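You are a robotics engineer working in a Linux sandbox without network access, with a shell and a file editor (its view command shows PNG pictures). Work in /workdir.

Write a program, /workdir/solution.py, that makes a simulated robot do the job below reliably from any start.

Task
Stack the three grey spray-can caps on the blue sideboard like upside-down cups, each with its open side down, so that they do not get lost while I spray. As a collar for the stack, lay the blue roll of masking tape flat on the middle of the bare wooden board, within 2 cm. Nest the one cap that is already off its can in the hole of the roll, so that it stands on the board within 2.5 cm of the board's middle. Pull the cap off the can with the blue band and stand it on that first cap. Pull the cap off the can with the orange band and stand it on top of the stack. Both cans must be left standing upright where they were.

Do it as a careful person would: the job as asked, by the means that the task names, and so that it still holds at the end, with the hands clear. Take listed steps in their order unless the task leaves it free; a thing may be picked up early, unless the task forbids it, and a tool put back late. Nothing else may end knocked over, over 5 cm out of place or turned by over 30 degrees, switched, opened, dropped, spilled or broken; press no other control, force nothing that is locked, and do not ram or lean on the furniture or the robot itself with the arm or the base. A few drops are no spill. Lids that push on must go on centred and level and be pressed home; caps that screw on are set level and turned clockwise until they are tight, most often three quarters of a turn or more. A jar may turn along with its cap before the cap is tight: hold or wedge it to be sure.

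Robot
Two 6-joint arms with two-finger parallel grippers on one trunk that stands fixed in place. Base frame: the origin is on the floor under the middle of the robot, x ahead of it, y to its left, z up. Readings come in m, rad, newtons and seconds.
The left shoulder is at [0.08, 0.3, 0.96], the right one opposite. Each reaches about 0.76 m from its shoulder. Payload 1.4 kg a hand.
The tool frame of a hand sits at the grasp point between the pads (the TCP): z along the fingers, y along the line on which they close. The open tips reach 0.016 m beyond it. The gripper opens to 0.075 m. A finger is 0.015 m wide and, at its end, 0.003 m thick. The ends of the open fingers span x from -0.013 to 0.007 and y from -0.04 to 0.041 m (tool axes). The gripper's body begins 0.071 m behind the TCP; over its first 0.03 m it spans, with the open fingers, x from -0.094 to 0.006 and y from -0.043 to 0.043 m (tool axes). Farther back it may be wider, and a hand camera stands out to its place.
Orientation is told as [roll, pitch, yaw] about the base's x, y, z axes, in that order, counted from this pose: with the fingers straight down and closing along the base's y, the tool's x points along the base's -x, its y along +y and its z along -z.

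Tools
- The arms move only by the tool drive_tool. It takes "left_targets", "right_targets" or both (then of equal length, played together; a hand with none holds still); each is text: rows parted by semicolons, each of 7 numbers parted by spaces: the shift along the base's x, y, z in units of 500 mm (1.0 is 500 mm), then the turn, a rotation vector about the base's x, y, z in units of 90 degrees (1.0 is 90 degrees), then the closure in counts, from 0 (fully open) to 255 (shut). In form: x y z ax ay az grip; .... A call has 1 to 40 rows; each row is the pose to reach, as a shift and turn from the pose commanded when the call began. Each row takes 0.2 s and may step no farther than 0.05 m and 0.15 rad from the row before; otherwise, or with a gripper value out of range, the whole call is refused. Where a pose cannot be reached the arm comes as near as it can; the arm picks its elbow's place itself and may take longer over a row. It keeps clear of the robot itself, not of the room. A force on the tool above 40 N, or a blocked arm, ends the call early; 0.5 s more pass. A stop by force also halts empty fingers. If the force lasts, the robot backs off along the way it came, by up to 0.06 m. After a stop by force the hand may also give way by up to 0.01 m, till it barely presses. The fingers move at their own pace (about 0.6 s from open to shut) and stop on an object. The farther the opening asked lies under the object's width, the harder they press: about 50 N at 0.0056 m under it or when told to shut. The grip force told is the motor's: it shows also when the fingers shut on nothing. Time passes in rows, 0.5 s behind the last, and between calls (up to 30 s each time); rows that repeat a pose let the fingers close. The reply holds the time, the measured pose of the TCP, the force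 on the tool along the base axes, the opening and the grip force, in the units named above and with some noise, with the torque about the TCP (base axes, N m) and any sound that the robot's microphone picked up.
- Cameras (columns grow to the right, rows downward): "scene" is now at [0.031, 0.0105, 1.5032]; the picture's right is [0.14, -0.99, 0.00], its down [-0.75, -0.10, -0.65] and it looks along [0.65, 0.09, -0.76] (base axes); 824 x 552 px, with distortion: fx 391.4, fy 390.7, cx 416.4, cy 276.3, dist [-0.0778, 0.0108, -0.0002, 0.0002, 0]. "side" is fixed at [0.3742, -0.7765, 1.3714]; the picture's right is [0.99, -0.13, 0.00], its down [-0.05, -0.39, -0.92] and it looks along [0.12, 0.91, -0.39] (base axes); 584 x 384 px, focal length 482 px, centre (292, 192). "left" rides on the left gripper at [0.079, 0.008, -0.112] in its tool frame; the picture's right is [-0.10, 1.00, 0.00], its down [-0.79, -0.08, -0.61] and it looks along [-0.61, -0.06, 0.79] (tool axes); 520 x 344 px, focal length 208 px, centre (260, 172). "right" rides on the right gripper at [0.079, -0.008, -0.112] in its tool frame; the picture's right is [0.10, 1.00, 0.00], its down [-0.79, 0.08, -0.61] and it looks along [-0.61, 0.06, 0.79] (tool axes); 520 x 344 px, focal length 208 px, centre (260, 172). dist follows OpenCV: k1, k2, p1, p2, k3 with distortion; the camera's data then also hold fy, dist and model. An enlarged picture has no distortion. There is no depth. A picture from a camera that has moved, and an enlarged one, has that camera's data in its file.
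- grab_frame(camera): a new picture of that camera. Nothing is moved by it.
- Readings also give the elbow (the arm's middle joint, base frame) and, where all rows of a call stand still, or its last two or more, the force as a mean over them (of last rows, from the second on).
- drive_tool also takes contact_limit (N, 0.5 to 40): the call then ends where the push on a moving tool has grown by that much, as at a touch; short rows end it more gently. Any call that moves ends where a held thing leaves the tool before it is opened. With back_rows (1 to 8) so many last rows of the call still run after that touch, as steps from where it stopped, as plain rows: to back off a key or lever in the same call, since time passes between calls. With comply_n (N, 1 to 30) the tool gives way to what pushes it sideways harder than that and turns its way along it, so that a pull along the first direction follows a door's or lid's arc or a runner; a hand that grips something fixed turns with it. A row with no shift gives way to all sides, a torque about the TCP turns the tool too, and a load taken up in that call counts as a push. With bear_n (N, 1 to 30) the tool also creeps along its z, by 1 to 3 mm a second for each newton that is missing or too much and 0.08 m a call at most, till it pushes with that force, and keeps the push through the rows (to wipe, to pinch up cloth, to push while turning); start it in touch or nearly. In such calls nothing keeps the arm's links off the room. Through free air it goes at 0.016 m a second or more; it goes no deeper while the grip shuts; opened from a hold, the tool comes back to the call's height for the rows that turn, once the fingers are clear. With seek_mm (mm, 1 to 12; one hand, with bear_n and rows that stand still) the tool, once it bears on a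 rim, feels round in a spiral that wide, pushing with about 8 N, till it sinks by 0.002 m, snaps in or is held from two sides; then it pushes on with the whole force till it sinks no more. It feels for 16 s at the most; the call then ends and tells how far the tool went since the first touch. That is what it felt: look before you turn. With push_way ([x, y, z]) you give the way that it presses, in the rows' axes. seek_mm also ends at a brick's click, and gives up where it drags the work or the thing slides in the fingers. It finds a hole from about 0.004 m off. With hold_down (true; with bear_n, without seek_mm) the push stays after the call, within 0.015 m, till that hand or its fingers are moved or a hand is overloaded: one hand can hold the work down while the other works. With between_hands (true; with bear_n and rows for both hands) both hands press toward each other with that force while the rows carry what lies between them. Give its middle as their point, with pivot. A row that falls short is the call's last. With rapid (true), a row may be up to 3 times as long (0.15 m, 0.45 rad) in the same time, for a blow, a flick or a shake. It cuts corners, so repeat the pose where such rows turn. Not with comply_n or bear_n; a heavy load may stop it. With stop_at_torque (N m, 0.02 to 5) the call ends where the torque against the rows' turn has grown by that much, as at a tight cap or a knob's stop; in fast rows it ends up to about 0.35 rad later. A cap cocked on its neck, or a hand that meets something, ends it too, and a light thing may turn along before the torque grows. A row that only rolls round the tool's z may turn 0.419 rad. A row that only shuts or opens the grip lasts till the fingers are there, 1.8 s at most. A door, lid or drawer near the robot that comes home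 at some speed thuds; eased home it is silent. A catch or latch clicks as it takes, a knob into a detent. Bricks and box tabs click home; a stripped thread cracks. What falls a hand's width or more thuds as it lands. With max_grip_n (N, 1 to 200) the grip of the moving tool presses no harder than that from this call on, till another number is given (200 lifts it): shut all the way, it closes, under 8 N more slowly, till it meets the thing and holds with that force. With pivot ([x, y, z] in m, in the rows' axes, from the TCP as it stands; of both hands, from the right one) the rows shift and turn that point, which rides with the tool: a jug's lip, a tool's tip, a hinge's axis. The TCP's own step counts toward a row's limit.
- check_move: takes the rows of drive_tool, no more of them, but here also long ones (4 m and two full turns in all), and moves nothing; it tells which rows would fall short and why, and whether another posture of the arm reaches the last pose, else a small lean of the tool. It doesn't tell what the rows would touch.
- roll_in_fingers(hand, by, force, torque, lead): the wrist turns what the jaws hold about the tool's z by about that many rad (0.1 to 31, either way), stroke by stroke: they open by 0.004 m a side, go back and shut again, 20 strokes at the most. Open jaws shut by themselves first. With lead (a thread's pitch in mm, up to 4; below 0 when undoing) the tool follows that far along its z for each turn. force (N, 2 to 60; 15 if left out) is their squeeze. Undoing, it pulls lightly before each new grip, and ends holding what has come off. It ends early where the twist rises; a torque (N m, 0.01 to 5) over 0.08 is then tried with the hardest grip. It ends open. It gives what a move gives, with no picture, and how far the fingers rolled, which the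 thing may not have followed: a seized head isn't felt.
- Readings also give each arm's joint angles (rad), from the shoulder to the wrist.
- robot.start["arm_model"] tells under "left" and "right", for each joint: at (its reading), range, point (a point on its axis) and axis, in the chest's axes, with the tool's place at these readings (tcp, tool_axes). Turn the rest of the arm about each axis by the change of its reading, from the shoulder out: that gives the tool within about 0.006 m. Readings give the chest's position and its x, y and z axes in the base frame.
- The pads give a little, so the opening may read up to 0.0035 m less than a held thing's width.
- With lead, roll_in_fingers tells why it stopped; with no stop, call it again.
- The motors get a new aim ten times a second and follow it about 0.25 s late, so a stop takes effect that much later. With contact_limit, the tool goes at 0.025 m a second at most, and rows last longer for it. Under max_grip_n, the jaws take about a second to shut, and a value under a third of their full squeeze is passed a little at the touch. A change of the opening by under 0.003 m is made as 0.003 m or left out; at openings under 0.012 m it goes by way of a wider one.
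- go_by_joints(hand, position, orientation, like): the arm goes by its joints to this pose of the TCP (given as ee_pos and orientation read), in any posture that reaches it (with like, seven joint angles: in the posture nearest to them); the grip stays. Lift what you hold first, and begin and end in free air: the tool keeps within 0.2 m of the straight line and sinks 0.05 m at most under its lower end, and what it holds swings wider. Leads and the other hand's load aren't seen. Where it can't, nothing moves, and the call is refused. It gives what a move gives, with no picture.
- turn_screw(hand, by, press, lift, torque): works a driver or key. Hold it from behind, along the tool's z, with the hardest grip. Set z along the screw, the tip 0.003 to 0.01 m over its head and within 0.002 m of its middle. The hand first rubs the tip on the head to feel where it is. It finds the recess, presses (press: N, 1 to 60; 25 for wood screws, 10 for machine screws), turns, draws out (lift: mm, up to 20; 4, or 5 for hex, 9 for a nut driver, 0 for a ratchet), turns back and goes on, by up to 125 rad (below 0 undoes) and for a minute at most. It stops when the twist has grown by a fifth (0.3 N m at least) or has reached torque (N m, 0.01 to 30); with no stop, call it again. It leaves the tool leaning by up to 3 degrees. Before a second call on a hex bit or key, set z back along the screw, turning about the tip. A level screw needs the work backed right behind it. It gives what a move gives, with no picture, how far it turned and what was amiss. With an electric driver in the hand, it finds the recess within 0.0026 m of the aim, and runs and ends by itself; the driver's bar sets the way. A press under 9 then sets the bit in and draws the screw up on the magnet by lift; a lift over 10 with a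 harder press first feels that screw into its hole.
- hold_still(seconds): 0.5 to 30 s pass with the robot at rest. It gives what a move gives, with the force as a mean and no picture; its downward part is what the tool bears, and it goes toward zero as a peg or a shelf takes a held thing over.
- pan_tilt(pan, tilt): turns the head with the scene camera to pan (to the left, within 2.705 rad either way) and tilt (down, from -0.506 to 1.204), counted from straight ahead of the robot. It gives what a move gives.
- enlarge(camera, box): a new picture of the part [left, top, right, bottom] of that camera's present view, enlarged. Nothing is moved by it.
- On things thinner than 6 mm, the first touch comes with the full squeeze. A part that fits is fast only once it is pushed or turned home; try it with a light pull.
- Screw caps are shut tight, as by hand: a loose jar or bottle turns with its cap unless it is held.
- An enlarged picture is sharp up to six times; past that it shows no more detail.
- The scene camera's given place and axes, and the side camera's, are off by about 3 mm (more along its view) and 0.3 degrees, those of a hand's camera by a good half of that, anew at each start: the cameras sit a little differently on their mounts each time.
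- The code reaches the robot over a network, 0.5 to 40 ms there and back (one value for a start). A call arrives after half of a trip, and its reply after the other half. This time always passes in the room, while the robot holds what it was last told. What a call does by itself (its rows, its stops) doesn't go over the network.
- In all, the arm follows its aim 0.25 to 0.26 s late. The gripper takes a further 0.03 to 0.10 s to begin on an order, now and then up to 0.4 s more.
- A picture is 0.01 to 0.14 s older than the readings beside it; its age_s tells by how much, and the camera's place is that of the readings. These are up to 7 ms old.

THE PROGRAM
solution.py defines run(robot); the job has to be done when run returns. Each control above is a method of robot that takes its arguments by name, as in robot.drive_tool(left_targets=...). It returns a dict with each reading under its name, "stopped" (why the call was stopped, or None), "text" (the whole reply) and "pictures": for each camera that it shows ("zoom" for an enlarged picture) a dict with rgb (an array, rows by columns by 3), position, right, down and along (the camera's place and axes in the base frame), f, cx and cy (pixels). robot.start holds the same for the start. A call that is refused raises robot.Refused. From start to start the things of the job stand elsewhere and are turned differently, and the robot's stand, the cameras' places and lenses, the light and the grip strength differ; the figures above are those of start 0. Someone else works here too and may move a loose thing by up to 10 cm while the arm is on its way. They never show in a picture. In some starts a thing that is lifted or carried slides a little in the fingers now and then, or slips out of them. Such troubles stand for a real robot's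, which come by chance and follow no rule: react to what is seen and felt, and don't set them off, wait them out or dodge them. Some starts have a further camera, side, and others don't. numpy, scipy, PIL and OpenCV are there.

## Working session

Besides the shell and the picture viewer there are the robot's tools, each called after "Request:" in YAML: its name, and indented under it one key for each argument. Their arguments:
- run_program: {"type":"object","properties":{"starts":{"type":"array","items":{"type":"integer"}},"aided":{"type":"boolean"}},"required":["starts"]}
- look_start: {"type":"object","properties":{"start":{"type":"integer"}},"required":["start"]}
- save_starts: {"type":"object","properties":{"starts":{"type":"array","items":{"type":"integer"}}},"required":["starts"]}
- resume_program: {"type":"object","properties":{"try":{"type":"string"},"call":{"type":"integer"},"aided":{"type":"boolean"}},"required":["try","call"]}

Start 0 reads:
time: 0.0
left_ee_pos: [0.3929, 0.3026, 0.8892]
left_orientation: [0.007, 0.018, -0.002]
left_ft_force: [-0.9, -0.6, -0.2]
left_wrist_torque: [0.0, -0.02, -0.02]
left_opening: 0.0749
left_grasp_force: 0.1
left_joint angles: [-0.003, 0.463, 0.0, 1.62, 1.077, 1.578, -0.005]
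left_elbow: [0.1978, 0.2999, 1.1959]
right_ee_pos: [0.3047, -0.3017, 0.8843]
right_orientation: [-0.007, 0.004, 0.004]
right_ft_force: [-0.1, 0.0, 0.2]
right_wrist_torque: [-0.04, 0.0, 0.0]
right_opening: 0.0749
right_grasp_force: 0.0
right_joint angles: [-0.002, 0.14, 0.0, 2.066, 0.939, 1.578, -0.005]
right_elbow: [0.1168, -0.3, 1.2211]
chest position: [0.0, -0.0001, 0.9599]
chest axes: [[1.0, 0.0, 0.0], [0.0, 1.0, 0.0], [0.0, 0.0, 1.0]]
head pan, tilt: [0.136, 0.859]
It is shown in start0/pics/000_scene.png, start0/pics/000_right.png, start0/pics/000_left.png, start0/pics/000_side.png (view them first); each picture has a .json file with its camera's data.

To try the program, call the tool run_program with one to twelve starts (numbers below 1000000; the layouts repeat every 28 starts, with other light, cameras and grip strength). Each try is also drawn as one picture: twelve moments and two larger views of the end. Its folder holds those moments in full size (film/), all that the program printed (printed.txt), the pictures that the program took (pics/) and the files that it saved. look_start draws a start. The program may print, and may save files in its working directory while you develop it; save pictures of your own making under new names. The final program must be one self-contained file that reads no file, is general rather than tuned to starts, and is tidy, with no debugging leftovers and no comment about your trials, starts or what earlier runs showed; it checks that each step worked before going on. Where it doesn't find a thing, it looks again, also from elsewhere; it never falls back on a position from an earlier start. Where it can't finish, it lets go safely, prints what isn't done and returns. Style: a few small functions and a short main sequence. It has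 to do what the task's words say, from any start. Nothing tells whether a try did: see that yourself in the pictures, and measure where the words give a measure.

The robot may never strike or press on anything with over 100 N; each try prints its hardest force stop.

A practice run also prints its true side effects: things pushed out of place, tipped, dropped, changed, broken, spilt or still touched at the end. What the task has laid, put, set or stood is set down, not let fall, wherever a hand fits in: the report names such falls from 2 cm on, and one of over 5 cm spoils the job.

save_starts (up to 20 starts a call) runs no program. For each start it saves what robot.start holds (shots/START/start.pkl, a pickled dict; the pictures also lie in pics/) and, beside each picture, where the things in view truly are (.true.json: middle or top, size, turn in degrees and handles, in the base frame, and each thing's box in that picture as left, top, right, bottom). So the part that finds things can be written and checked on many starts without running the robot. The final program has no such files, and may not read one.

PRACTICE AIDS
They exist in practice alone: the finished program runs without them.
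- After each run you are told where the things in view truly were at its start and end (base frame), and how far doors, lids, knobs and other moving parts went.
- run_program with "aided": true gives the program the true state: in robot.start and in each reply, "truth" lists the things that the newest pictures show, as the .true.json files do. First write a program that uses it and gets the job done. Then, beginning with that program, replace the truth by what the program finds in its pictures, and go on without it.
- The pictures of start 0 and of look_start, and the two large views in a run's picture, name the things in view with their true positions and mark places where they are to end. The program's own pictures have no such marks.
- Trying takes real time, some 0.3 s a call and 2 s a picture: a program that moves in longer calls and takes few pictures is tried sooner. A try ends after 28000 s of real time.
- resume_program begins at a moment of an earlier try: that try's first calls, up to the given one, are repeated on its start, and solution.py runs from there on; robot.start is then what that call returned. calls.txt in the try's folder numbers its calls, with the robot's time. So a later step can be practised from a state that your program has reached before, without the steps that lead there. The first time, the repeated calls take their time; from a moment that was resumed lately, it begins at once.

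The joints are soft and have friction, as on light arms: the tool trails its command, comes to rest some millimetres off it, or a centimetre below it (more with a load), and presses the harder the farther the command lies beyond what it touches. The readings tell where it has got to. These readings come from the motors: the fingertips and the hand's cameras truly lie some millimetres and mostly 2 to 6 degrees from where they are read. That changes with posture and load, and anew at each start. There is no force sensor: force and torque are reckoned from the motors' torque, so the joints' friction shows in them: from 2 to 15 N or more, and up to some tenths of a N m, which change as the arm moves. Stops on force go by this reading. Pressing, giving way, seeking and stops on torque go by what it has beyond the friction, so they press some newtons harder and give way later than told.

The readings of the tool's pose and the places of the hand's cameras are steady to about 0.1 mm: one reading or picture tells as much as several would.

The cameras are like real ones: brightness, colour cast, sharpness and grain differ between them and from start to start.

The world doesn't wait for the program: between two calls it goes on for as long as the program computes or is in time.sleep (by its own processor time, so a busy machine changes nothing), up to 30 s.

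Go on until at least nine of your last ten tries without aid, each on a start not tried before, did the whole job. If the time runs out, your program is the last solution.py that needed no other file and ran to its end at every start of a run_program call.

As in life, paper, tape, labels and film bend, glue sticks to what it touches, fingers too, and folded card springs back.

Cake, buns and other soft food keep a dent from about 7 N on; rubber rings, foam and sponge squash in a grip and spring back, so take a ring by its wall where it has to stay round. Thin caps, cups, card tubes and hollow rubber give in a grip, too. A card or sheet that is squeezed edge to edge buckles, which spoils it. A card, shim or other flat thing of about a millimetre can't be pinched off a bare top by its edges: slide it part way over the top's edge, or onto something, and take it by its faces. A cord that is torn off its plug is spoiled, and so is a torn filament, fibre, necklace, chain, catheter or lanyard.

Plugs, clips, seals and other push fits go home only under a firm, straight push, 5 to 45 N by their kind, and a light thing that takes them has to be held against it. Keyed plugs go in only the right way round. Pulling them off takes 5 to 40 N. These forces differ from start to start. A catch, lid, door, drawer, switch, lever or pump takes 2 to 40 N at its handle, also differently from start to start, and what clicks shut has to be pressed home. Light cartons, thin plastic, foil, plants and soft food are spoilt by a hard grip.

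```bash
cd /workdir; ls -laR . | head -50; cat start0/pics/*.json; nproc; free -g; python3 -c "import cv2, scipy, numpy; print(cv2.__version__, scipy.__version__, numpy.__version__)"; pip list 2>/dev/null
```

```text
.:
total 16
drwxr-xr-x  4 agent agent 4096 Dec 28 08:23 .
drwxr-xr-x 22 root  root  4096 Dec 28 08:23 ..
drwxr-xr-x  2 agent agent 4096 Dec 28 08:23 pics
drwxr-xr-x  3 agent agent 4096 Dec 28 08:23 start0

./pics:
total 8
drwxr-xr-x 2 agent agent 4096 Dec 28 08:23 .
drwxr-xr-x 4 agent agent 4096 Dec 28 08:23 ..

./start0:
total 12
drwxr-xr-x 3 agent agent 4096 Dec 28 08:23 .
drwxr-xr-x 4 agent agent 4096 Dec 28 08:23 ..
drwxr-xr-x 2 agent agent 4096 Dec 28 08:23 pics

./start0/pics:
total 1352
drwxr-xr-x 2 agent agent   4096 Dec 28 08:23 .
drwxr-xr-x 3 agent agent   4096 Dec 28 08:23 ..
-rw-r--r-- 1 agent agent    197 Jan  1  1970 000_left.json
-rw-r--r-- 1 agent agent 232246 Jan  1  1970 000_left.png
-rw-r--r-- 1 agent agent    198 Jan  1  1970 000_right.json
-rw-r--r-- 1 agent agent 260721 Jan  1  1970 000_right.png
-rw-r--r-- 1 agent agent    276 Jan  1  1970 000_scene.json
-rw-r--r-- 1 agent agent 581664 Jan  1  1970 000_scene.png
-rw-r--r-- 1 agent agent    197 Jan  1  1970 000_side.json
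-rw-r--r-- 1 agent agent 278456 Jan  1  1970 000_side.png
{"position": [0.3154, 0.31, 1.0027], "right": [0.0973, 0.9953, 0.0042], "down": [0.7976, -0.0806, 0.5978], "along": [0.5954, -0.0548, -0.8016], "f": 207.5, "cx": 260.0, "cy": 172.0, "age_s": 0.034}{"position": [0.2261, -0.3092, 0.9963], "right": [-0.102, 0.9947, -0.0061], "down": [0.7897, 0.0848, 0.6076], "along": [0.6049, 0.0571, -0.7942], "f": 207.5, "cx": 260.0, "cy": 172.0, "age_s": 0.04}{"position": [0.031, 0.0105, 1.5032], "right": [0.1351, -0.9908, 0.0], "down": [-0.7501, -0.1023, -0.6533], "along": [0.6473, 0.0883, -0.7571], "f": 391.4, "cx": 416.4, "cy": 276.3, "fy": 390.7, "dist": [-0.0778, 0.0108, -0.0002, 0.0002, 0], "model": "radial", "age_s": 0.051}{"position": [0.3742, -0.7765, 1.3714], "right": [0.9919, -0.127, 0.0], "down": [-0.0494, -0.3856, -0.9213], "along": [0.117, 0.9139, -0.3888], "f": 482.3, "cx": 292.0, "cy": 192.0, "age_s": 0.119}2
               total        used        free      shared  buff/cache   available
Mem:               3           0           3           0           0           3
Swap:              0           0           0
4.12.0 1.16.1 2.3.5
```

View /workdir/start0/pics/000_scene.png

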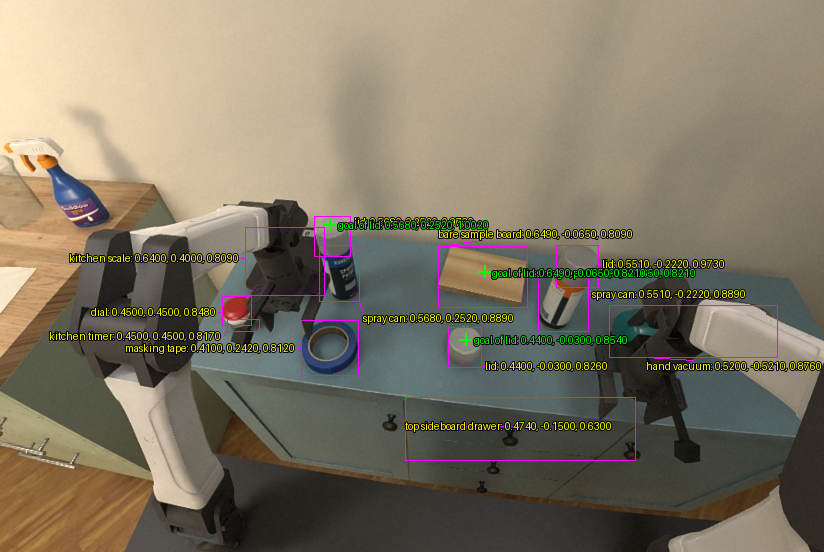

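View /workdir/start0/pics/000_right.png

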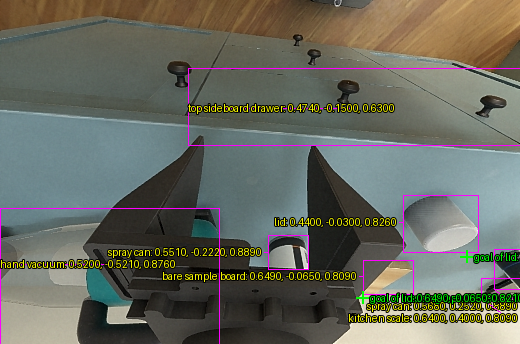

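View /workdir/start0/pics/000_left.png

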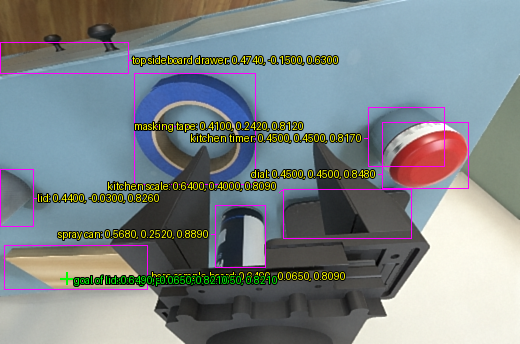

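View /workdir/start0/pics/000_side.png

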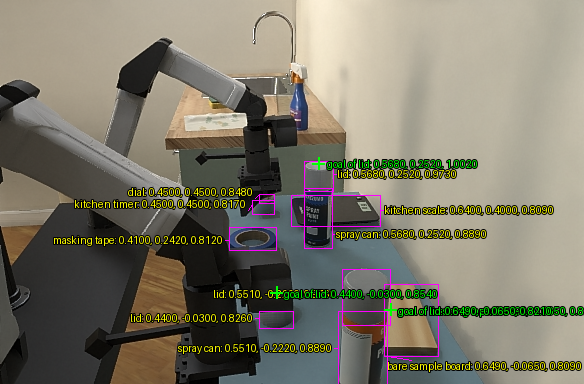

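Request:
save_starts:
  starts: [0,1,2,3,4,5,6,7,8,9,10,11,12,13,14,15,16,17,18,19]

```text
shots/0: start.pkl, pics/000_scene.true.json, pics/000_right.true.json, pics/000_left.true.json, pics/000_side.true.json
shots/1: start.pkl, pics/000_scene.true.json, pics/000_right.true.json, pics/000_left.true.json, pics/000_side.true.json
shots/2: start.pkl, pics/000_scene.true.json, pics/000_right.true.json, pics/000_left.true.json, pics/000_side.true.json
shots/3: start.pkl, pics/000_scene.true.json, pics/000_right.true.json, pics/000_left.true.json, pics/000_side.true.json
shots/4: start.pkl, pics/000_scene.true.json, pics/000_right.true.json, pics/000_left.true.json, pics/000_side.true.json
shots/5: start.pkl, pics/000_scene.true.json, pics/000_right.true.json, pics/000_left.true.json, pics/000_side.true.json
shots/6: start.pkl, pics/000_scene.true.json, pics/000_right.true.json, pics/000_left.true.json, pics/000_side.true.json
shots/7: start.pkl, pics/000_scene.true.json, pics/000_right.true.json, pics/000_left.true.json, pics/000_side.true.json
shots/8: start.pkl, pics/000_scene.true.json, pics/000_right.true.json, pics/000_left.true.json, pics/000_side.true.json
shots/9: start.pkl, pics/000_scene.true.json, pics/000_right.true.json, pics/000_left.true.json, pics/000_side.true.json
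shots/10: start.pkl, pics/000_scene.true.json, pics/000_right.true.json, pics/000_left.true.json, pics/000_side.true.json
shots/11: start.pkl, pics/000_scene.true.json, pics/000_right.true.json, pics/000_left.true.json, pics/000_side.true.json
shots/12: start.pkl, pics/000_scene.true.json, pics/000_right.true.json, pics/000_left.true.json, pics/000_side.true.json
shots/13: start.pkl, pics/000_scene.true.json, pics/000_right.true.json, pics/000_left.true.json, pics/000_side.true.json
shots/14: start.pkl, pics/000_scene.true.json, pics/000_right.true.json, pics/000_left.true.json, pics/000_side.true.json
shots/15: start.pkl, pics/000_scene.true.json, pics/000_right.true.json, pics/000_left.true.json, pics/000_side.true.json
shots/16: start.pkl, pics/000_scene.true.json, pics/000_right.true.json, pics/000_left.true.json, pics/000_side.true.json
shots/17: start.pkl, pics/000_scene.true.json, pics/000_right.true.json, pics/000_left.true.json, pics/000_side.true.json
shots/18: start.pkl, pics/000_scene.true.json, pics/000_right.true.json, pics/000_left.true.json, pics/000_side.true.json
shots/19: start.pkl, pics/000_scene.true.json, pics/000_right.true.json, pics/000_left.true.json, pics/000_side.true.json
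```

```bash
cd /workdir; ls -R shots | head -40; ls pics | head
```

```text
shots:
0
1
10
11
12
13
14
15
16
17
18
19
2
3
4
5
6
7
8
9

shots/0:
pics
start.pkl

shots/0/pics:
000_left.json
000_left.png
000_left.true.json
000_right.json
000_right.png
000_right.true.json
000_scene.json
000_scene.png
000_scene.true.json
000_side.json
000_side.png
000_side.true.json
```

Request:
save_starts:
  starts: [20,21,22,23,24,25,26,27,28,29,30,31,32,33,34,35,36,37,38,39]

```text
shots/20: start.pkl, pics/000_scene.true.json, pics/000_right.true.json, pics/000_left.true.json, pics/000_side.true.json
shots/21: start.pkl, pics/000_scene.true.json, pics/000_right.true.json, pics/000_left.true.json, pics/000_side.true.json
shots/22: start.pkl, pics/000_scene.true.json, pics/000_right.true.json, pics/000_left.true.json, pics/000_side.true.json
shots/23: start.pkl, pics/000_scene.true.json, pics/000_right.true.json, pics/000_left.true.json, pics/000_side.true.json
shots/24: start.pkl, pics/000_scene.true.json, pics/000_right.true.json, pics/000_left.true.json, pics/000_side.true.json
shots/25: start.pkl, pics/000_scene.true.json, pics/000_right.true.json, pics/000_left.true.json, pics/000_side.true.json
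shots/26: start.pkl, pics/000_scene.true.json, pics/000_right.true.json, pics/000_left.true.json, pics/000_side.true.json
shots/27: start.pkl, pics/000_scene.true.json, pics/000_right.true.json, pics/000_left.true.json, pics/000_side.true.json
shots/28: start.pkl, pics/000_scene.true.json, pics/000_right.true.json, pics/000_left.true.json, pics/000_side.true.json
shots/29: start.pkl, pics/000_scene.true.json, pics/000_right.true.json, pics/000_left.true.json, pics/000_side.true.json
shots/30: start.pkl, pics/000_scene.true.json, pics/000_right.true.json, pics/000_left.true.json, pics/000_side.true.json
shots/31: start.pkl, pics/000_scene.true.json, pics/000_right.true.json, pics/000_left.true.json, pics/000_side.true.json
shots/32: start.pkl, pics/000_scene.true.json, pics/000_right.true.json, pics/000_left.true.json, pics/000_side.true.json
shots/33: start.pkl, pics/000_scene.true.json, pics/000_right.true.json, pics/000_left.true.json, pics/000_side.true.json
shots/34: start.pkl, pics/000_scene.true.json, pics/000_right.true.json, pics/000_left.true.json, pics/000_side.true.json
shots/35: start.pkl, pics/000_scene.true.json, pics/000_right.true.json, pics/000_left.true.json, pics/000_side.true.json
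shots/36: start.pkl, pics/000_scene.true.json, pics/000_right.true.json, pics/000_left.true.json, pics/000_side.true.json
shots/37: start.pkl, pics/000_scene.true.json, pics/000_right.true.json, pics/000_left.true.json, pics/000_side.true.json
shots/38: start.pkl, pics/000_scene.true.json, pics/000_right.true.json, pics/000_left.true.json, pics/000_side.true.json
shots/39: start.pkl, pics/000_scene.true.json, pics/000_right.true.json, pics/000_left.true.json, pics/000_side.true.json
```

```bash
cd /workdir; cat shots/0/pics/000_scene.true.json; python3 -c "
import pickle
d=pickle.load(open('shots/0/start.pkl','rb'))
for k,v in d.items():
    if k=='pictures':
        for c,p in v.items(): print(c,{a:(b if a!='rgb' else b.shape) for a,b in p.items()})
    else: print(k,':',v)
"
```

```text
{"time_s": 0.0, "things": [{"name": "masking tape", "centre": [0.41, 0.242, 0.812], "size": [0.112, 0.112, 0.025], "yaw": -73.0, "tilt": 0, "foot_top_z": [0.8, 0.825], "box": [301, 320, 358, 375]}, {"name": "bare sample board", "centre": [0.649, -0.065, 0.809], "size": [0.19, 0.13, 0.018], "yaw": -98.0, "tilt": 0, "foot_top_z": [0.8, 0.818], "box": [438, 246, 527, 307]}, {"name": "lid", "centre": [0.44, -0.03, 0.826], "size": [0.066, 0.066, 0.051], "yaw": 90.0, "tilt": 0, "foot_top_z": [0.8, 0.851], "box": [448, 327, 481, 367]}, {"name": "spray can", "centre": [0.568, 0.252, 0.889], "size": [0.066, 0.066, 0.179], "yaw": -36.0, "tilt": 0, "foot_top_z": [0.8, 0.979], "box": [319, 245, 359, 301]}, {"name": "lid", "centre": [0.568, 0.252, 0.973], "size": [0.066, 0.066, 0.051], "yaw": -36.0, "tilt": 0, "foot_top_z": [0.947, 0.999], "box": [314, 216, 350, 256]}, {"name": "spray can", "centre": [0.551, -0.222, 0.889], "size": [0.066, 0.066, 0.179], "yaw": 77.0, "tilt": 0, "foot_top_z": [0.8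, 0.979], "box": [538, 272, 588, 331]}, {"name": "lid", "centre": [0.551, -0.222, 0.973], "size": [0.066, 0.066, 0.051], "yaw": 77.0, "tilt": 0, "foot_top_z": [0.947, 0.999], "box": [556, 245, 598, 287]}, {"name": "dial", "centre": [0.45, 0.45, 0.848], "moves": "turns", "axis": [0.0, 0.0, -1.0], "pivot": [0.45, 0.45, 0.839], "now": 0.0, "shut_open": [0.0, 355.0], "box": [222, 296, 251, 325]}, {"name": "kitchen timer", "centre": [0.45, 0.45, 0.817], "size": [0.062, 0.062, 0.034], "yaw": 90.0, "tilt": 0, "foot_top_z": [0.8, 0.834], "box": [227, 319, 259, 331]}, {"name": "kitchen scale", "centre": [0.64, 0.4, 0.809], "size": [0.17, 0.22, 0.018], "yaw": 90.0, "tilt": 0, "foot_top_z": [0.8, 0.818], "box": [245, 227, 324, 295]}, {"name": "hand vacuum", "centre": [0.52, -0.521, 0.876], "size": [0.381, 0.104, 0.154], "yaw": 100.0, "tilt": 1, "foot_top_z": [0.796, 0.956], "handles": [[0.499, -0.4, 0.938]], "box": [609, 305, 777, 357]}, {"name": "top sideboard drawer", "centre": [0.474, -0.15, 0.63], "handles": [[0.318, -0.15, 0.66]], "moves": "slides", "axis": [-1.0, 0.0, 0.0], "now": 0.0, "shut_open": [0.0, 0.308], "box": [405, 397, 635, 460]}]}stopped : None
text : time: 0.0
left_ee_pos: [0.3929, 0.3026, 0.8892]
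left_orientation: [0.007, 0.018, -0.002]
left_ft_force: [-0.9, -0.6, -0.2]
left_wrist_torque: [0.0, -0.02, -0.02]
left_opening: 0.0749
left_grasp_force: 0.1
left_joint angles: [-0.003, 0.463, 0.0, 1.62, 1.077, 1.578, -0.005]
left_elbow: [0.1978, 0.2999, 1.1959]
right_ee_pos: [0.3047, -0.3017, 0.8843]
right_orientation: [-0.007, 0.004, 0.004]
right_ft_force: [-0.1, 0.0, 0.2]
right_wrist_torque: [-0.04, 0.0, 0.0]
right_opening: 0.0749
right_grasp_force: 0.0
right_joint angles: [-0.002, 0.14, 0.0, 2.066, 0.939, 1.578, -0.005]
right_elbow: [0.1168, -0.3, 1.2211]
chest position: [0.0, -0.0001, 0.9599]
chest axes: [[1.0, 0.0, 0.0], [0.0, 1.0, 0.0], [0.0, 0.0, 1.0]]
head pan, tilt: [0.136, 0.859]
time : 0.0
left_ee_pos : [0.3929, 0.3026, 0.8892]
left_orientation : [0.007, 0.018, -0.002]
left_ft_force : [-0.9, -0.6, -0.2]
left_wrist_torque : [0.0, -0.02, -0.02]
left_opening : 0.0749
left_grasp_force : 0.1
left_joint angles : [-0.003, 0.463, 0.0, 1.62, 1.077, 1.578, -0.005]
left_elbow : [0.1978, 0.2999, 1.1959]
right_ee_pos : [0.3047, -0.3017, 0.8843]
right_orientation : [-0.007, 0.004, 0.004]
right_ft_force : [-0.1, 0.0, 0.2]
right_wrist_torque : [-0.04, 0.0, 0.0]
right_opening : 0.0749
right_grasp_force : 0.0
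right_joint angles : [-0.002, 0.14, 0.0, 2.066, 0.939, 1.578, -0.005]
right_elbow : [0.1168, -0.3, 1.2211]
chest position : [0.0, -0.0001, 0.9599]
chest axes : [[1.0, 0.0, 0.0], [0.0, 1.0, 0.0], [0.0, 0.0, 1.0]]
head pan, tilt : [0.136, 0.859]
scene {'position': array([0.031 , 0.0105, 1.5032]), 'right': array([ 0.1351, -0.9908,  0.    ]), 'down': array([-0.7501, -0.1023, -0.6533]), 'along': array([ 0.6473,  0.0883, -0.7571]), 'f': 391.4, 'cx': 416.4, 'cy': 276.3, 'fy': 390.7, 'dist': array([-0.0778,  0.0108, -0.0002,  0.0002,  0.    ]), 'model': 'radial', 'age_s': 0.051, 'rgb': (552, 824, 3)}
right {'position': array([ 0.2261, -0.3092,  0.9963]), 'right': array([-0.102 ,  0.9947, -0.0061]), 'down': array([0.7897, 0.0848, 0.6076]), 'along': array([ 0.6049,  0.0571, -0.7942]), 'f': 207.5, 'cx': 260.0, 'cy': 172.0, 'age_s': 0.04, 'rgb': (344, 520, 3)}
left {'position': array([0.3154, 0.31  , 1.0027]), 'right': array([0.0973, 0.9953, 0.0042]), 'down': array([ 0.7976, -0.0806,  0.5978]), 'along': array([ 0.5954, -0.0548, -0.8016]), 'f': 207.5, 'cx': 260.0, 'cy': 172.0, 'age_s': 0.034, 'rgb': (344, 520, 3)}
side {'position': array([ 0.3742, -0.7765,  1.3714]), 'right': array([ 0.9919, -0.127 ,  0.    ]), 'down': array([-0.0494, -0.3856, -0.9213]), 'along': array([ 0.117 ,  0.9139, -0.3888]), 'f': 482.3, 'cx': 292.0, 'cy': 192.0, 'age_s': 0.119, 'rgb': (384, 584, 3)}
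arm_model : {'left': {'at': [-0.00367, 0.46321, 0.0, 1.61879, 1.07617, 1.57708, -0.00506], 'range': [[-2.58309, 3.01942], [-1.53589, 2.05949], [0.0, 0.0], [0.03491, 3.05433], [-1.53589, 1.53589], [0.03491, 3.10669], [-2.05949, 2.05949]], 'point': [[0.06, 0.3, -0.0409], [0.08, 0.3, 0.0], [0.08, 0.3, 0.0], [0.198, 0.3005, 0.2362], [0.441, 0.3014, 0.1686], [0.4792, 0.3015, 0.094], [0.4392, 0.3016, 0.0594]], 'axis': [[0.0, 0.0, -1.0], [-0.0037, 1.0, 0.0], [0.0, 0.0, 0.0], [-0.0037, 1.0, 0.0], [-0.0037, 1.0, 0.0], [0.9999, 0.0037, -0.0166], [0.0166, -0.0063, 0.9998]], 'slides': [False, False, False, False, False, False, False], 'tcp': [0.393, 0.3025, -0.0709], 'tool_axes': [[-0.9999, 0.0015, 0.0166], [0.0016, 1.0, 0.0063], [-0.0166, 0.0063, -0.9998]]}, 'right': {'at': [-0.00175, 0.14015, 0.0, 2.06664, 0.93916, 1.57708, -0.00471], 'range': [[-2.58309, 3.01942], [-1.53589, 2.05949], [0.0, 0.0], [0.03491, 3.05433], [-1.53589, 1.53589], [0.03491, 3.10669], [-2.05949, 2.05949]], 'point': [[0.06, -0.3, -0.0409], [0.08, -0.3, 0.0], [0.08, -0.3, 0.0], [0.1169, -0.3001, 0.2614], [0.3496, -0.3005, 0.1642], [0.3888, -0.3006, 0.09], [0.3491, -0.3007, 0.0549]], 'axis': [[0.0, 0.0, 1.0], [0.0018, 1.0, 0.0], [0.0, 0.0, 0.0], [0.0018, 1.0, 0.0], [0.0018, 1.0, 0.0], [-1.0, 0.0018, 0.0042], [-0.0043, -0.0063, -1.0]], 'slides': [False, False, False, False, False, False, False], 'tcp': [0.3046, -0.3017, -0.0759], 'tool_axes': [[-1.0, -0.0029, 0.0043], [-0.0029, 1.0, -0.0063], [-0.0043, -0.0063, -1.0]]}}
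```

```bash
cd /workdir; cat > lib_truth.py <<'E'
import json,pickle,glob,numpy as np
def truth(s):
    T={}
    for f in glob.glob(f'shots/{s}/pics/*.true.json'):
        for t in json.load(open(f))['things']:
            T[(t['name'],tuple(t['centre']))]=t
    return list(T.values())
def start(s): return pickle.load(open(f'shots/{s}/start.pkl','rb'))
E
python3 -c "
from lib_truth import *
for s in range(40):
    d=start(s)
    print('---',s,list(d['pictures']),d['left_ee_pos'],d['right_ee_pos'],d['head pan, tilt'],d['chest position'], d['pictures']['scene']['rgb'].shape,d['pictures']['scene']['f'],d['pictures']['left']['f'])
    for t in truth(s):
        if t['name'] in('masking tape','bare sample board','lid','spray can'): print('    ',t['name'],t['centre'],t.get('size'),t.get('yaw'),t.get('tilt'))
    print('     others:',[(t['name'],t['centre'][:2],t.get('foot_top_z',[0,0])[1]) for t in truth(s) if t['name'] not in('masking tape','bare sample board','lid','spray can')])
" | cut -c1-420 | head -130
```

```text
--- 0 ['scene', 'right', 'left', 'side'] [0.3929, 0.3026, 0.8892] [0.3047, -0.3017, 0.8843] [0.136, 0.859] [0.0, -0.0001, 0.9599] (552, 824, 3) 391.4 207.5
     masking tape [0.41, 0.242, 0.812] [0.112, 0.112, 0.025] -73.0 0
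     bare sample board [0.649, -0.065, 0.809] [0.19, 0.13, 0.018] -98.0 0
     lid [0.44, -0.03, 0.826] [0.066, 0.066, 0.051] 90.0 0
     spray can [0.568, 0.252, 0.889] [0.066, 0.066, 0.179] -36.0 0
     lid [0.568, 0.252, 0.973] [0.066, 0.066, 0.051] -36.0 0
     spray can [0.551, -0.222, 0.889] [0.066, 0.066, 0.179] 77.0 0
     lid [0.551, -0.222, 0.973] [0.066, 0.066, 0.051] 77.0 0
     others: [('dial', [0.45, 0.45], 0), ('kitchen timer', [0.45, 0.45], 0.834), ('kitchen scale', [0.64, 0.4], 0.818), ('hand vacuum', [0.52, -0.521], 0.956), ('top sideboard drawer', [0.474, -0.15], 0)]
--- 1 ['scene', 'right', 'left', 'side'] [0.3936, 0.3026, 0.8936] [0.2996, -0.2455, 0.884] [0.045, 1.035] [0.0002, -0.0, 0.9599] (552, 824, 3) 367.3 207.5
     masking tape [0.478, 0.012, 0.812] [0.112, 0.112, 0.025] 6.0 0
     bare sample board [0.647, -0.116, 0.809] [0.19, 0.13, 0.018] 74.0 0
     lid [0.46, -0.139, 0.826] [0.066, 0.066, 0.051] 90.0 0
     spray can [0.595, 0.091, 0.889] [0.066, 0.066, 0.179] -15.0 0
     lid [0.595, 0.091, 0.973] [0.066, 0.066, 0.051] -15.0 0
     spray can [0.432, -0.238, 0.889] [0.066, 0.066, 0.179] 40.0 0
     lid [0.432, -0.238, 0.973] [0.066, 0.066, 0.051] 40.0 0
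     others: [('dial', [0.47, 0.341], 0), ('kitchen timer', [0.47, 0.341], 0.834), ('kitchen scale', [0.66, 0.291], 0.818), ('hand vacuum power button', [0.556, -0.442], 0), ('top sideboard drawer', [0.524, -0.15], 0), ('hand vacuum', [0.57, -0.521], 0.956), ('kitchen scale tare button', [0.746, 0.346], 0)]
--- 2 ['scene', 'right', 'left', 'side'] [0.3985, 0.2994, 0.8854] [0.3056, -0.3007, 0.8839] [-0.033, 1.04] [0.0, 0.0001, 0.96] (552, 824, 3) 363.9 207.5
     masking tape [0.393, 0.141, 0.812] [0.112, 0.112, 0.025] -116.0 0
     bare sample board [0.625, -0.028, 0.809] [0.19, 0.13, 0.018] -175.0 0
     lid [0.456, -0.03, 0.826] [0.066, 0.066, 0.051] 90.0 0
     spray can [0.542, 0.22, 0.889] [0.066, 0.066, 0.179] 155.0 0
     lid [0.542, 0.22, 0.973] [0.066, 0.066, 0.051] 155.0 0
     spray can [0.402, -0.178, 0.889] [0.066, 0.066, 0.179] 166.0 0
     lid [0.402, -0.178, 0.973] [0.066, 0.066, 0.051] 166.0 0
     others: [('dial', [0.466, 0.45], 0), ('kitchen timer', [0.466, 0.45], 0.834), ('hand vacuum power button', [0.506, -0.442], 0), ('hand vacuum', [0.52, -0.521], 0.956), ('kitchen scale', [0.656, 0.4], 0.818), ('top sideboard drawer', [0.474, -0.15], 0), ('kitchen scale tare button', [0.742, 0.455], 0)]
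--- 3 ['scene', 'right', 'left', 'side'] [0.3954, 0.2997, 0.8919] [0.3987, -0.3007, 0.8862] [0.199, 1.061] [-0.0002, -0.0001, 0.9598] (552, 824, 3) 410.1 207.5
     masking tape [0.446, 0.001, 0.812] [0.112, 0.112, 0.025] -87.0 0
     bare sample board [0.645, 0.033, 0.809] [0.19, 0.13, 0.018] 106.0 0
     lid [0.46, -0.126, 0.826] [0.066, 0.066, 0.051] 90.0 0
     spray can [0.449, 0.131, 0.889] [0.066, 0.066, 0.179] 142.0 0
     lid [0.449, 0.131, 0.973] [0.066, 0.066, 0.051] 142.0 0
     spray can [0.511, -0.205, 0.889] [0.066, 0.066, 0.179] 91.0 0
     lid [0.511, -0.205, 0.973] [0.066, 0.066, 0.051] 91.0 0
     others: [('dial', [0.47, 0.354], 0), ('kitchen timer', [0.47, 0.354], 0.834), ('hand vacuum power button', [0.556, -0.442], 0), ('hand vacuum', [0.57, -0.521], 0.956), ('kitchen scale', [0.66, 0.304], 0.818), ('top sideboard drawer', [0.524, -0.15], 0), ('kitchen scale tare button', [0.746, 0.359], 0)]
--- 4 ['scene', 'right', 'left', 'side'] [0.3977, 0.2977, 0.8859] [0.3978, -0.2981, 0.8849] [-0.126, 0.775] [0.0001, -0.0, 0.9602] (552, 824, 3) 422.4 207.5
     masking tape [0.458, 0.023, 0.812] [0.112, 0.112, 0.025] 27.0 0
     bare sample board [0.655, 0.04, 0.809] [0.19, 0.13, 0.018] 165.0 0
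     lid [0.46, -0.104, 0.826] [0.066, 0.066, 0.051] 90.0 0
     spray can [0.491, 0.164, 0.889] [0.066, 0.066, 0.179] -99.0 0
     lid [0.491, 0.164, 0.973] [0.066, 0.066, 0.051] -99.0 0
     spray can [0.577, -0.186, 0.889] [0.066, 0.066, 0.179] -125.0 0
     lid [0.577, -0.186, 0.973] [0.066, 0.066, 0.051] -125.0 0
     others: [('dial', [0.47, 0.376], 0), ('kitchen timer', [0.47, 0.376], 0.834), ('hand vacuum power button', [0.556, -0.442], 0), ('hand vacuum', [0.57, -0.521], 0.956), ('kitchen scale', [0.66, 0.326], 0.818), ('top sideboard drawer', [0.524, -0.15], 0), ('kitchen scale tare button', [0.746, 0.381], 0)]
--- 5 ['scene', 'right', 'left', 'side'] [0.3061, 0.3007, 0.8855] [0.398, -0.3009, 0.885] [0.051, 0.955] [0.0001, 0.0001, 0.96] (552, 824, 3) 458.5 207.5
     masking tape [0.445, 0.148, 0.812] [0.112, 0.112, 0.025] 115.0 0
     bare sample board [0.731, -0.073, 0.809] [0.19, 0.13, 0.018] 101.0 0
     lid [0.503, -0.03, 0.826] [0.066, 0.066, 0.051] 90.0 0
     spray can [0.472, 0.29, 0.889] [0.066, 0.066, 0.179] 139.0 0
     lid [0.472, 0.29, 0.973] [0.066, 0.066, 0.051] 139.0 0
     spray can [0.527, -0.163, 0.889] [0.066, 0.066, 0.179] -160.0 0
     lid [0.527, -0.163, 0.973] [0.066, 0.066, 0.051] -160.0 0
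     others: [('hand vacuum', [0.57, -0.521], 0.956), ('dial', [0.513, 0.45], 0), ('top sideboard drawer', [0.524, -0.15], 0), ('kitchen scale', [0.703, 0.4], 0.818)]
--- 6 ['scene', 'right', 'left', 'side'] [0.3977, 0.3009, 0.887] [0.3986, -0.3024, 0.8859] [-0.054, 1.075] [0.0, 0.0001, 0.9601] (552, 824, 3) 436.6 207.5
     masking tape [0.423, 0.005, 0.812] [0.112, 0.112, 0.025] 85.0 0
     bare sample board [0.691, 0.03, 0.809] [0.19, 0.13, 0.018] -8.0 0
     lid [0.46, -0.102, 0.826] [0.066, 0.066, 0.051] 90.0 0
     spray can [0.445, 0.166, 0.889] [0.066, 0.066, 0.179] 90.0 0
     lid [0.445, 0.166, 0.973] [0.066, 0.066, 0.051] 90.0 0
     spray can [0.495, -0.202, 0.889] [0.066, 0.066, 0.179] -88.0 0
     lid [0.495, -0.202, 0.973] [0.066, 0.066, 0.051] -88.0 0
     others: [('dial', [0.47, 0.378], 0), ('kitchen timer', [0.47, 0.378], 0.834), ('hand vacuum', [0.57, -0.521], 0.956), ('kitchen scale', [0.66, 0.328], 0.818), ('top sideboard drawer', [0.524, -0.15], 0), ('kitchen scale tare button', [0.746, 0.383], 0)]
--- 7 ['scene', 'right', 'left', 'side'] [0.3785, 0.4105, 0.8854] [0.3077, -0.299, 0.8834] [0.138, 1.038] [0.0001, -0.0001, 0.9599] (552, 824, 3) 461.1 207.5
     masking tape [0.392, 0.026, 0.812] [0.112, 0.112, 0.025] -177.0 0
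     bare sample board [0.619, 0.082, 0.809] [0.19, 0.13, 0.018] 80.0 0
     lid [0.41, -0.078, 0.826] [0.066, 0.066, 0.051] 90.0 0
     spray can [0.389, 0.293, 0.889] [0.066, 0.066, 0.179] -77.0 0
     lid [0.389, 0.293, 0.973] [0.066, 0.066, 0.051] -77.0 0
     spray can [0.517, -0.133, 0.889] [0.066, 0.066, 0.179] -66.0 0
     lid [0.517, -0.133, 0.973] [0.066, 0.066, 0.051] -66.0 0
     others: [('dial', [0.42, 0.402], 0), ('kitchen timer', [0.42, 0.402], 0.834), ('hand vacuum', [0.52, -0.471], 0.956), ('kitchen scale', [0.61, 0.352], 0.818), ('kitchen scale tare button', [0.696, 0.407], 0), ('top sideboard drawer', [0.474, -0.1], 0)]
--- 8 ['scene', 'right', 'left', 'side'] [0.4984, 0.3033, 0.886] [0.3084, -0.3022, 0.8847] [-0.061, 0.885] [0.0002, 0.0, 0.9601] (552, 824, 3) 463.1 207.5
     masking tape [0.446, 0.061, 0.812] [0.112, 0.112, 0.025] 180.0 0
     bare sample board [0.683, 0.104, 0.809] [0.19, 0.13, 0.018] 57.0 0
     lid [0.46, -0.097, 0.826] [0.066, 0.066, 0.051] 90.0 0
     spray can [0.411, 0.205, 0.889] [0.066, 0.066, 0.179] 178.0 0
     lid [0.411, 0.205, 0.973] [0.066, 0.066, 0.051] 178.0 0
     spray can [0.483, -0.228, 0.889] [0.066, 0.066, 0.179] 30.0 0
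     lid [0.483, -0.228, 0.973] [0.066, 0.066, 0.051] 30.0 0
     others: [('dial', [0.47, 0.383], 0), ('kitchen timer', [0.47, 0.383], 0.834), ('kitchen scale', [0.66, 0.333], 0.818), ('kitchen scale tare button', [0.746, 0.388], 0), ('hand vacuum', [0.57, -0.521], 0.956), ('top sideboard drawer', [0.524, -0.15], 0)]
--- 9 ['scene', 'right', 'left', 'side'] [0.3968, 0.2993, 0.8852] [0.3051, -0.3016, 0.8841] [-0.232, 1.045] [0.0001, -0.0001, 0.96] (552, 824, 3) 386.7 207.5
     masking tape [0.445, 0.066, 0.812] [0.112, 0.112, 0.025] 94.0 0
     bare sample board [0.628, -0.057, 0.809] [0.19, 0.13, 0.018] -16.0 0
     lid [0.46, -0.085, 0.826] [0.066, 0.066, 0.051] 90.0 0
     spray can [0.533, 0.206, 0.889] [0.066, 0.066, 0.179] -160.0 0
     lid [0.533, 0.206, 0.973] [0.066, 0.066, 0.051] -160.0 0
     spray can [0.449, -0.229, 0.889] [0.066, 0.066, 0.179] 121.0 0
     lid [0.449, -0.229, 0.973] [0.066, 0.066, 0.051] 121.0 0
     others: [('dial', [0.47, 0.395], 0), ('kitchen timer', [0.47, 0.395], 0.834), ('kitchen scale', [0.66, 0.345], 0.818), ('hand vacuum power button', [0.556, -0.442], 0), ('hand vacuum', [0.57, -0.521], 0.956), ('top sideboard drawer', [0.524, -0.15], 0)]
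--- 10 ['scene', 'right', 'left', 'side'] [0.3951, 0.2972, 0.8869] [0.396, -0.3027, 0.8842] [0.171, 0.998] [-0.0, -0.0001, 0.9599] (552, 824, 3) 380.3 207.5
     masking tape [0.475, 0.014, 0.812] [0.112, 0.112, 0.025] -90.0 0
     bare sample board [0.699, -0.035, 0.809] [0.19, 0.13, 0.018] 73.0 0
     lid [0.46, -0.093, 0.826] [0.066, 0.066, 0.051] 90.0 0
     spray can [0.417, 0.182, 0.889] [0.066, 0.066, 0.179] 137.0 0
     lid [0.417, 0.182, 0.973] [0.066, 0.066, 0.051] 137.0 0
     spray can [0.412, -0.185, 0.889] [0.066, 0.066, 0.179] 65.0 0
     lid [0.412, -0.185, 0.973] [0.066, 0.066, 0.051] 65.0 0
     others: [('dial', [0.47, 0.387], 0), ('kitchen timer', [0.47, 0.387], 0.834), ('kitchen scale', [0.66, 0.337], 0.818), ('top sideboard drawer', [0.524, -0.25], 0), ('hand vacuum', [0.57, -0.621], 0.956), ('kitchen scale tare button', [0.746, 0.392], 0)]
--- 11 ['scene', 'right', 'left', 'side'] [0.4987, 0.2983, 0.8657] [0.3943, -0.2976, 0.8843] [0.063, 0.942] [0.0, 0.0001, 0.96] (552, 824, 3) 428.6 207.5
     masking tape [0.431, 0.038, 0.812] [0.112, 0.112, 0.025] -172.0 0
     bare sample board [0.648, 0.01, 0.809] [0.19, 0.13, 0.018] 140.0 0
     lid [0.41, -0.112, 0.826] [0.066, 0.066, 0.051] 90.0 0
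     spray can [0.41, 0.246, 0.889] [0.066, 0.066, 0.179] -69.0 0
     lid [0.41, 0.246, 0.973] [0.066, 0.066, 0.051] -69.0 0
     spray can [0.547, -0.209, 0.889] [0.066, 0.066, 0.179] 38.0 0
     lid [0.547, -0.209, 0.973] [0.066, 0.066, 0.051] 38.0 0
     others: [('dial', [0.42, 0.368], 0), ('kitchen timer', [0.42, 0.368], 0.834), ('kitchen scale', [0.61, 0.318], 0.818), ('top sideboard drawer', [0.474, -0.3], 0), ('hand vacuum power button', [0.506, -0.592], 0), ('hand vacuum', [0.52, -0.671], 0.956)]
--- 12 ['scene', 'right', 'left', 'side'] [0.3972, 0.2988, 0.8857] [0.399, -0.2997, 0.8849] [-0.201, 0.805] [0.0001, 0.0, 0.96] (552, 824, 3) 403.5 207.5
     masking tape [0.455, -0.076, 0.812] [0.112, 0.112, 0.025] -37.0 0
     bare sample board [0.669, -0.146, 0.809] [0.19, 0.13, 0.018] -6.0 0
     lid [0.46, -0.21, 0.826] [0.066, 0.066, 0.051] 90.0 0
     spray can [0.623, 0.053, 0.889] [0.066, 0.066, 0.179] 110.0 0
     lid [0.623, 0.053, 0.973] [0.066, 0.066, 0.051] 110.0 0
     spray can [0.549, -0.312, 0.889] [0.066, 0.066, 0.179] 95.0 0
     lid [0.549, -0.312, 0.973] [0.066, 0.066, 0.051] 95.0 0
     others: [('dial', [0.47, 0.27], 0), ('kitchen timer', [0.47, 0.27], 0.834), ('kitchen scale', [0.66, 0.22], 0.818), ('hand vacuum', [0.57, -0.571], 0.956), ('top sideboard drawer', [0.524, -0.2], 0), ('kitchen scale tare button', [0.746, 0.275], 0)]
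--- 13 ['scene', 'right', 'left', 'side'] [0.3027, 0.299, 0.8906] [0.397, -0.2989, 0.8842] [0.236, 0.962] [-0.0, -0.0001, 0.9599] (552, 824, 3) 399.6 207.5
     masking tape [0.463, 0.042, 0.812] [0.112, 0.112, 0.025] 106.0 0
     bare sample board [0.699, -0.045, 0.809] [0.19, 0.13, 0.018] -71.0 0
     lid [0.46, -0.076, 0.826] [0.066, 0.066, 0.051] 90.0 0
     spray can [0.494, 0.275, 0.889] [0.066, 0.066, 0.179] 101.0 0
     lid [0.494, 0.275, 0.973] [0.066, 0.066, 0.051] 101.0 0
     spray can [0.517, -0.191, 0.889] [0.066, 0.066, 0.179] -38.0 0
     lid [0.517, -0.191, 0.973] [0.066, 0.066, 0.051] -38.0 0
     others: [('dial', [0.47, 0.404], 0), ('kitchen timer', [0.47, 0.404], 0.834), ('hand vacuum', [0.57, -0.521], 0.956), ('top sideboard drawer', [0.524, -0.15], 0), ('kitchen scale', [0.66, 0.354], 0.818)]
--- 14 ['scene', 'right', 'left', 'side'] [0.3069, 0.3002, 0.8852] [0.3988, -0.2976, 0.8845] [0.346, 1.03] [-0.0, -0.0, 0.9601] (552, 824, 3) 394.2 207.5
     masking tape [0.45, 0.189, 0.812] [0.112, 0.112, 0.025] -93.0 0
     bare sample board [0.646, 0.048, 0.809] [0.19, 0.13, 0.018] -88.0 0
     lid [0.46, 0.046, 0.826] [0.066, 0.066, 0.051] 90.0 0Traceback (most recent call last):
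  File "<string>", line 7, in <module>
    if t['name'] in('masking tape','bare sample board','lid','spray can'): print('    ',t['name'],t['centre'],t.get('size'),t.get('yaw'),t.get('tilt'))
                                                                           ~~~~~^^^^^^^^^^^^^^^^^^^^^^^^^^^^^^^^^^^^^^^^^^^^^^^^^^^^^^^^^^^^^^^^^^^^^^^
BrokenPipeError: [Errno 32] Broken pipe
```

```bash
cd /workdir; python3 -c "
from lib_truth import *
import cv2
for k in range(4):
    ims=[]
    for s in range(k*9,k*9+9):
        im=start(s)['pictures']['scene']['rgb'][:,:,::-1].copy()
        im=cv2.resize(im,(660,442),interpolation=cv2.INTER_AREA)
        cv2.putText(im,str(s),(10,30),0,1,(0,0,255),2)
        ims.append(im)
    cv2.imwrite(f'pics/m{k}.png',np.vstack([np.hstack(ims[i*3:i*3+3]) for i in range(3)]))
"
```

```text
(no output)
```

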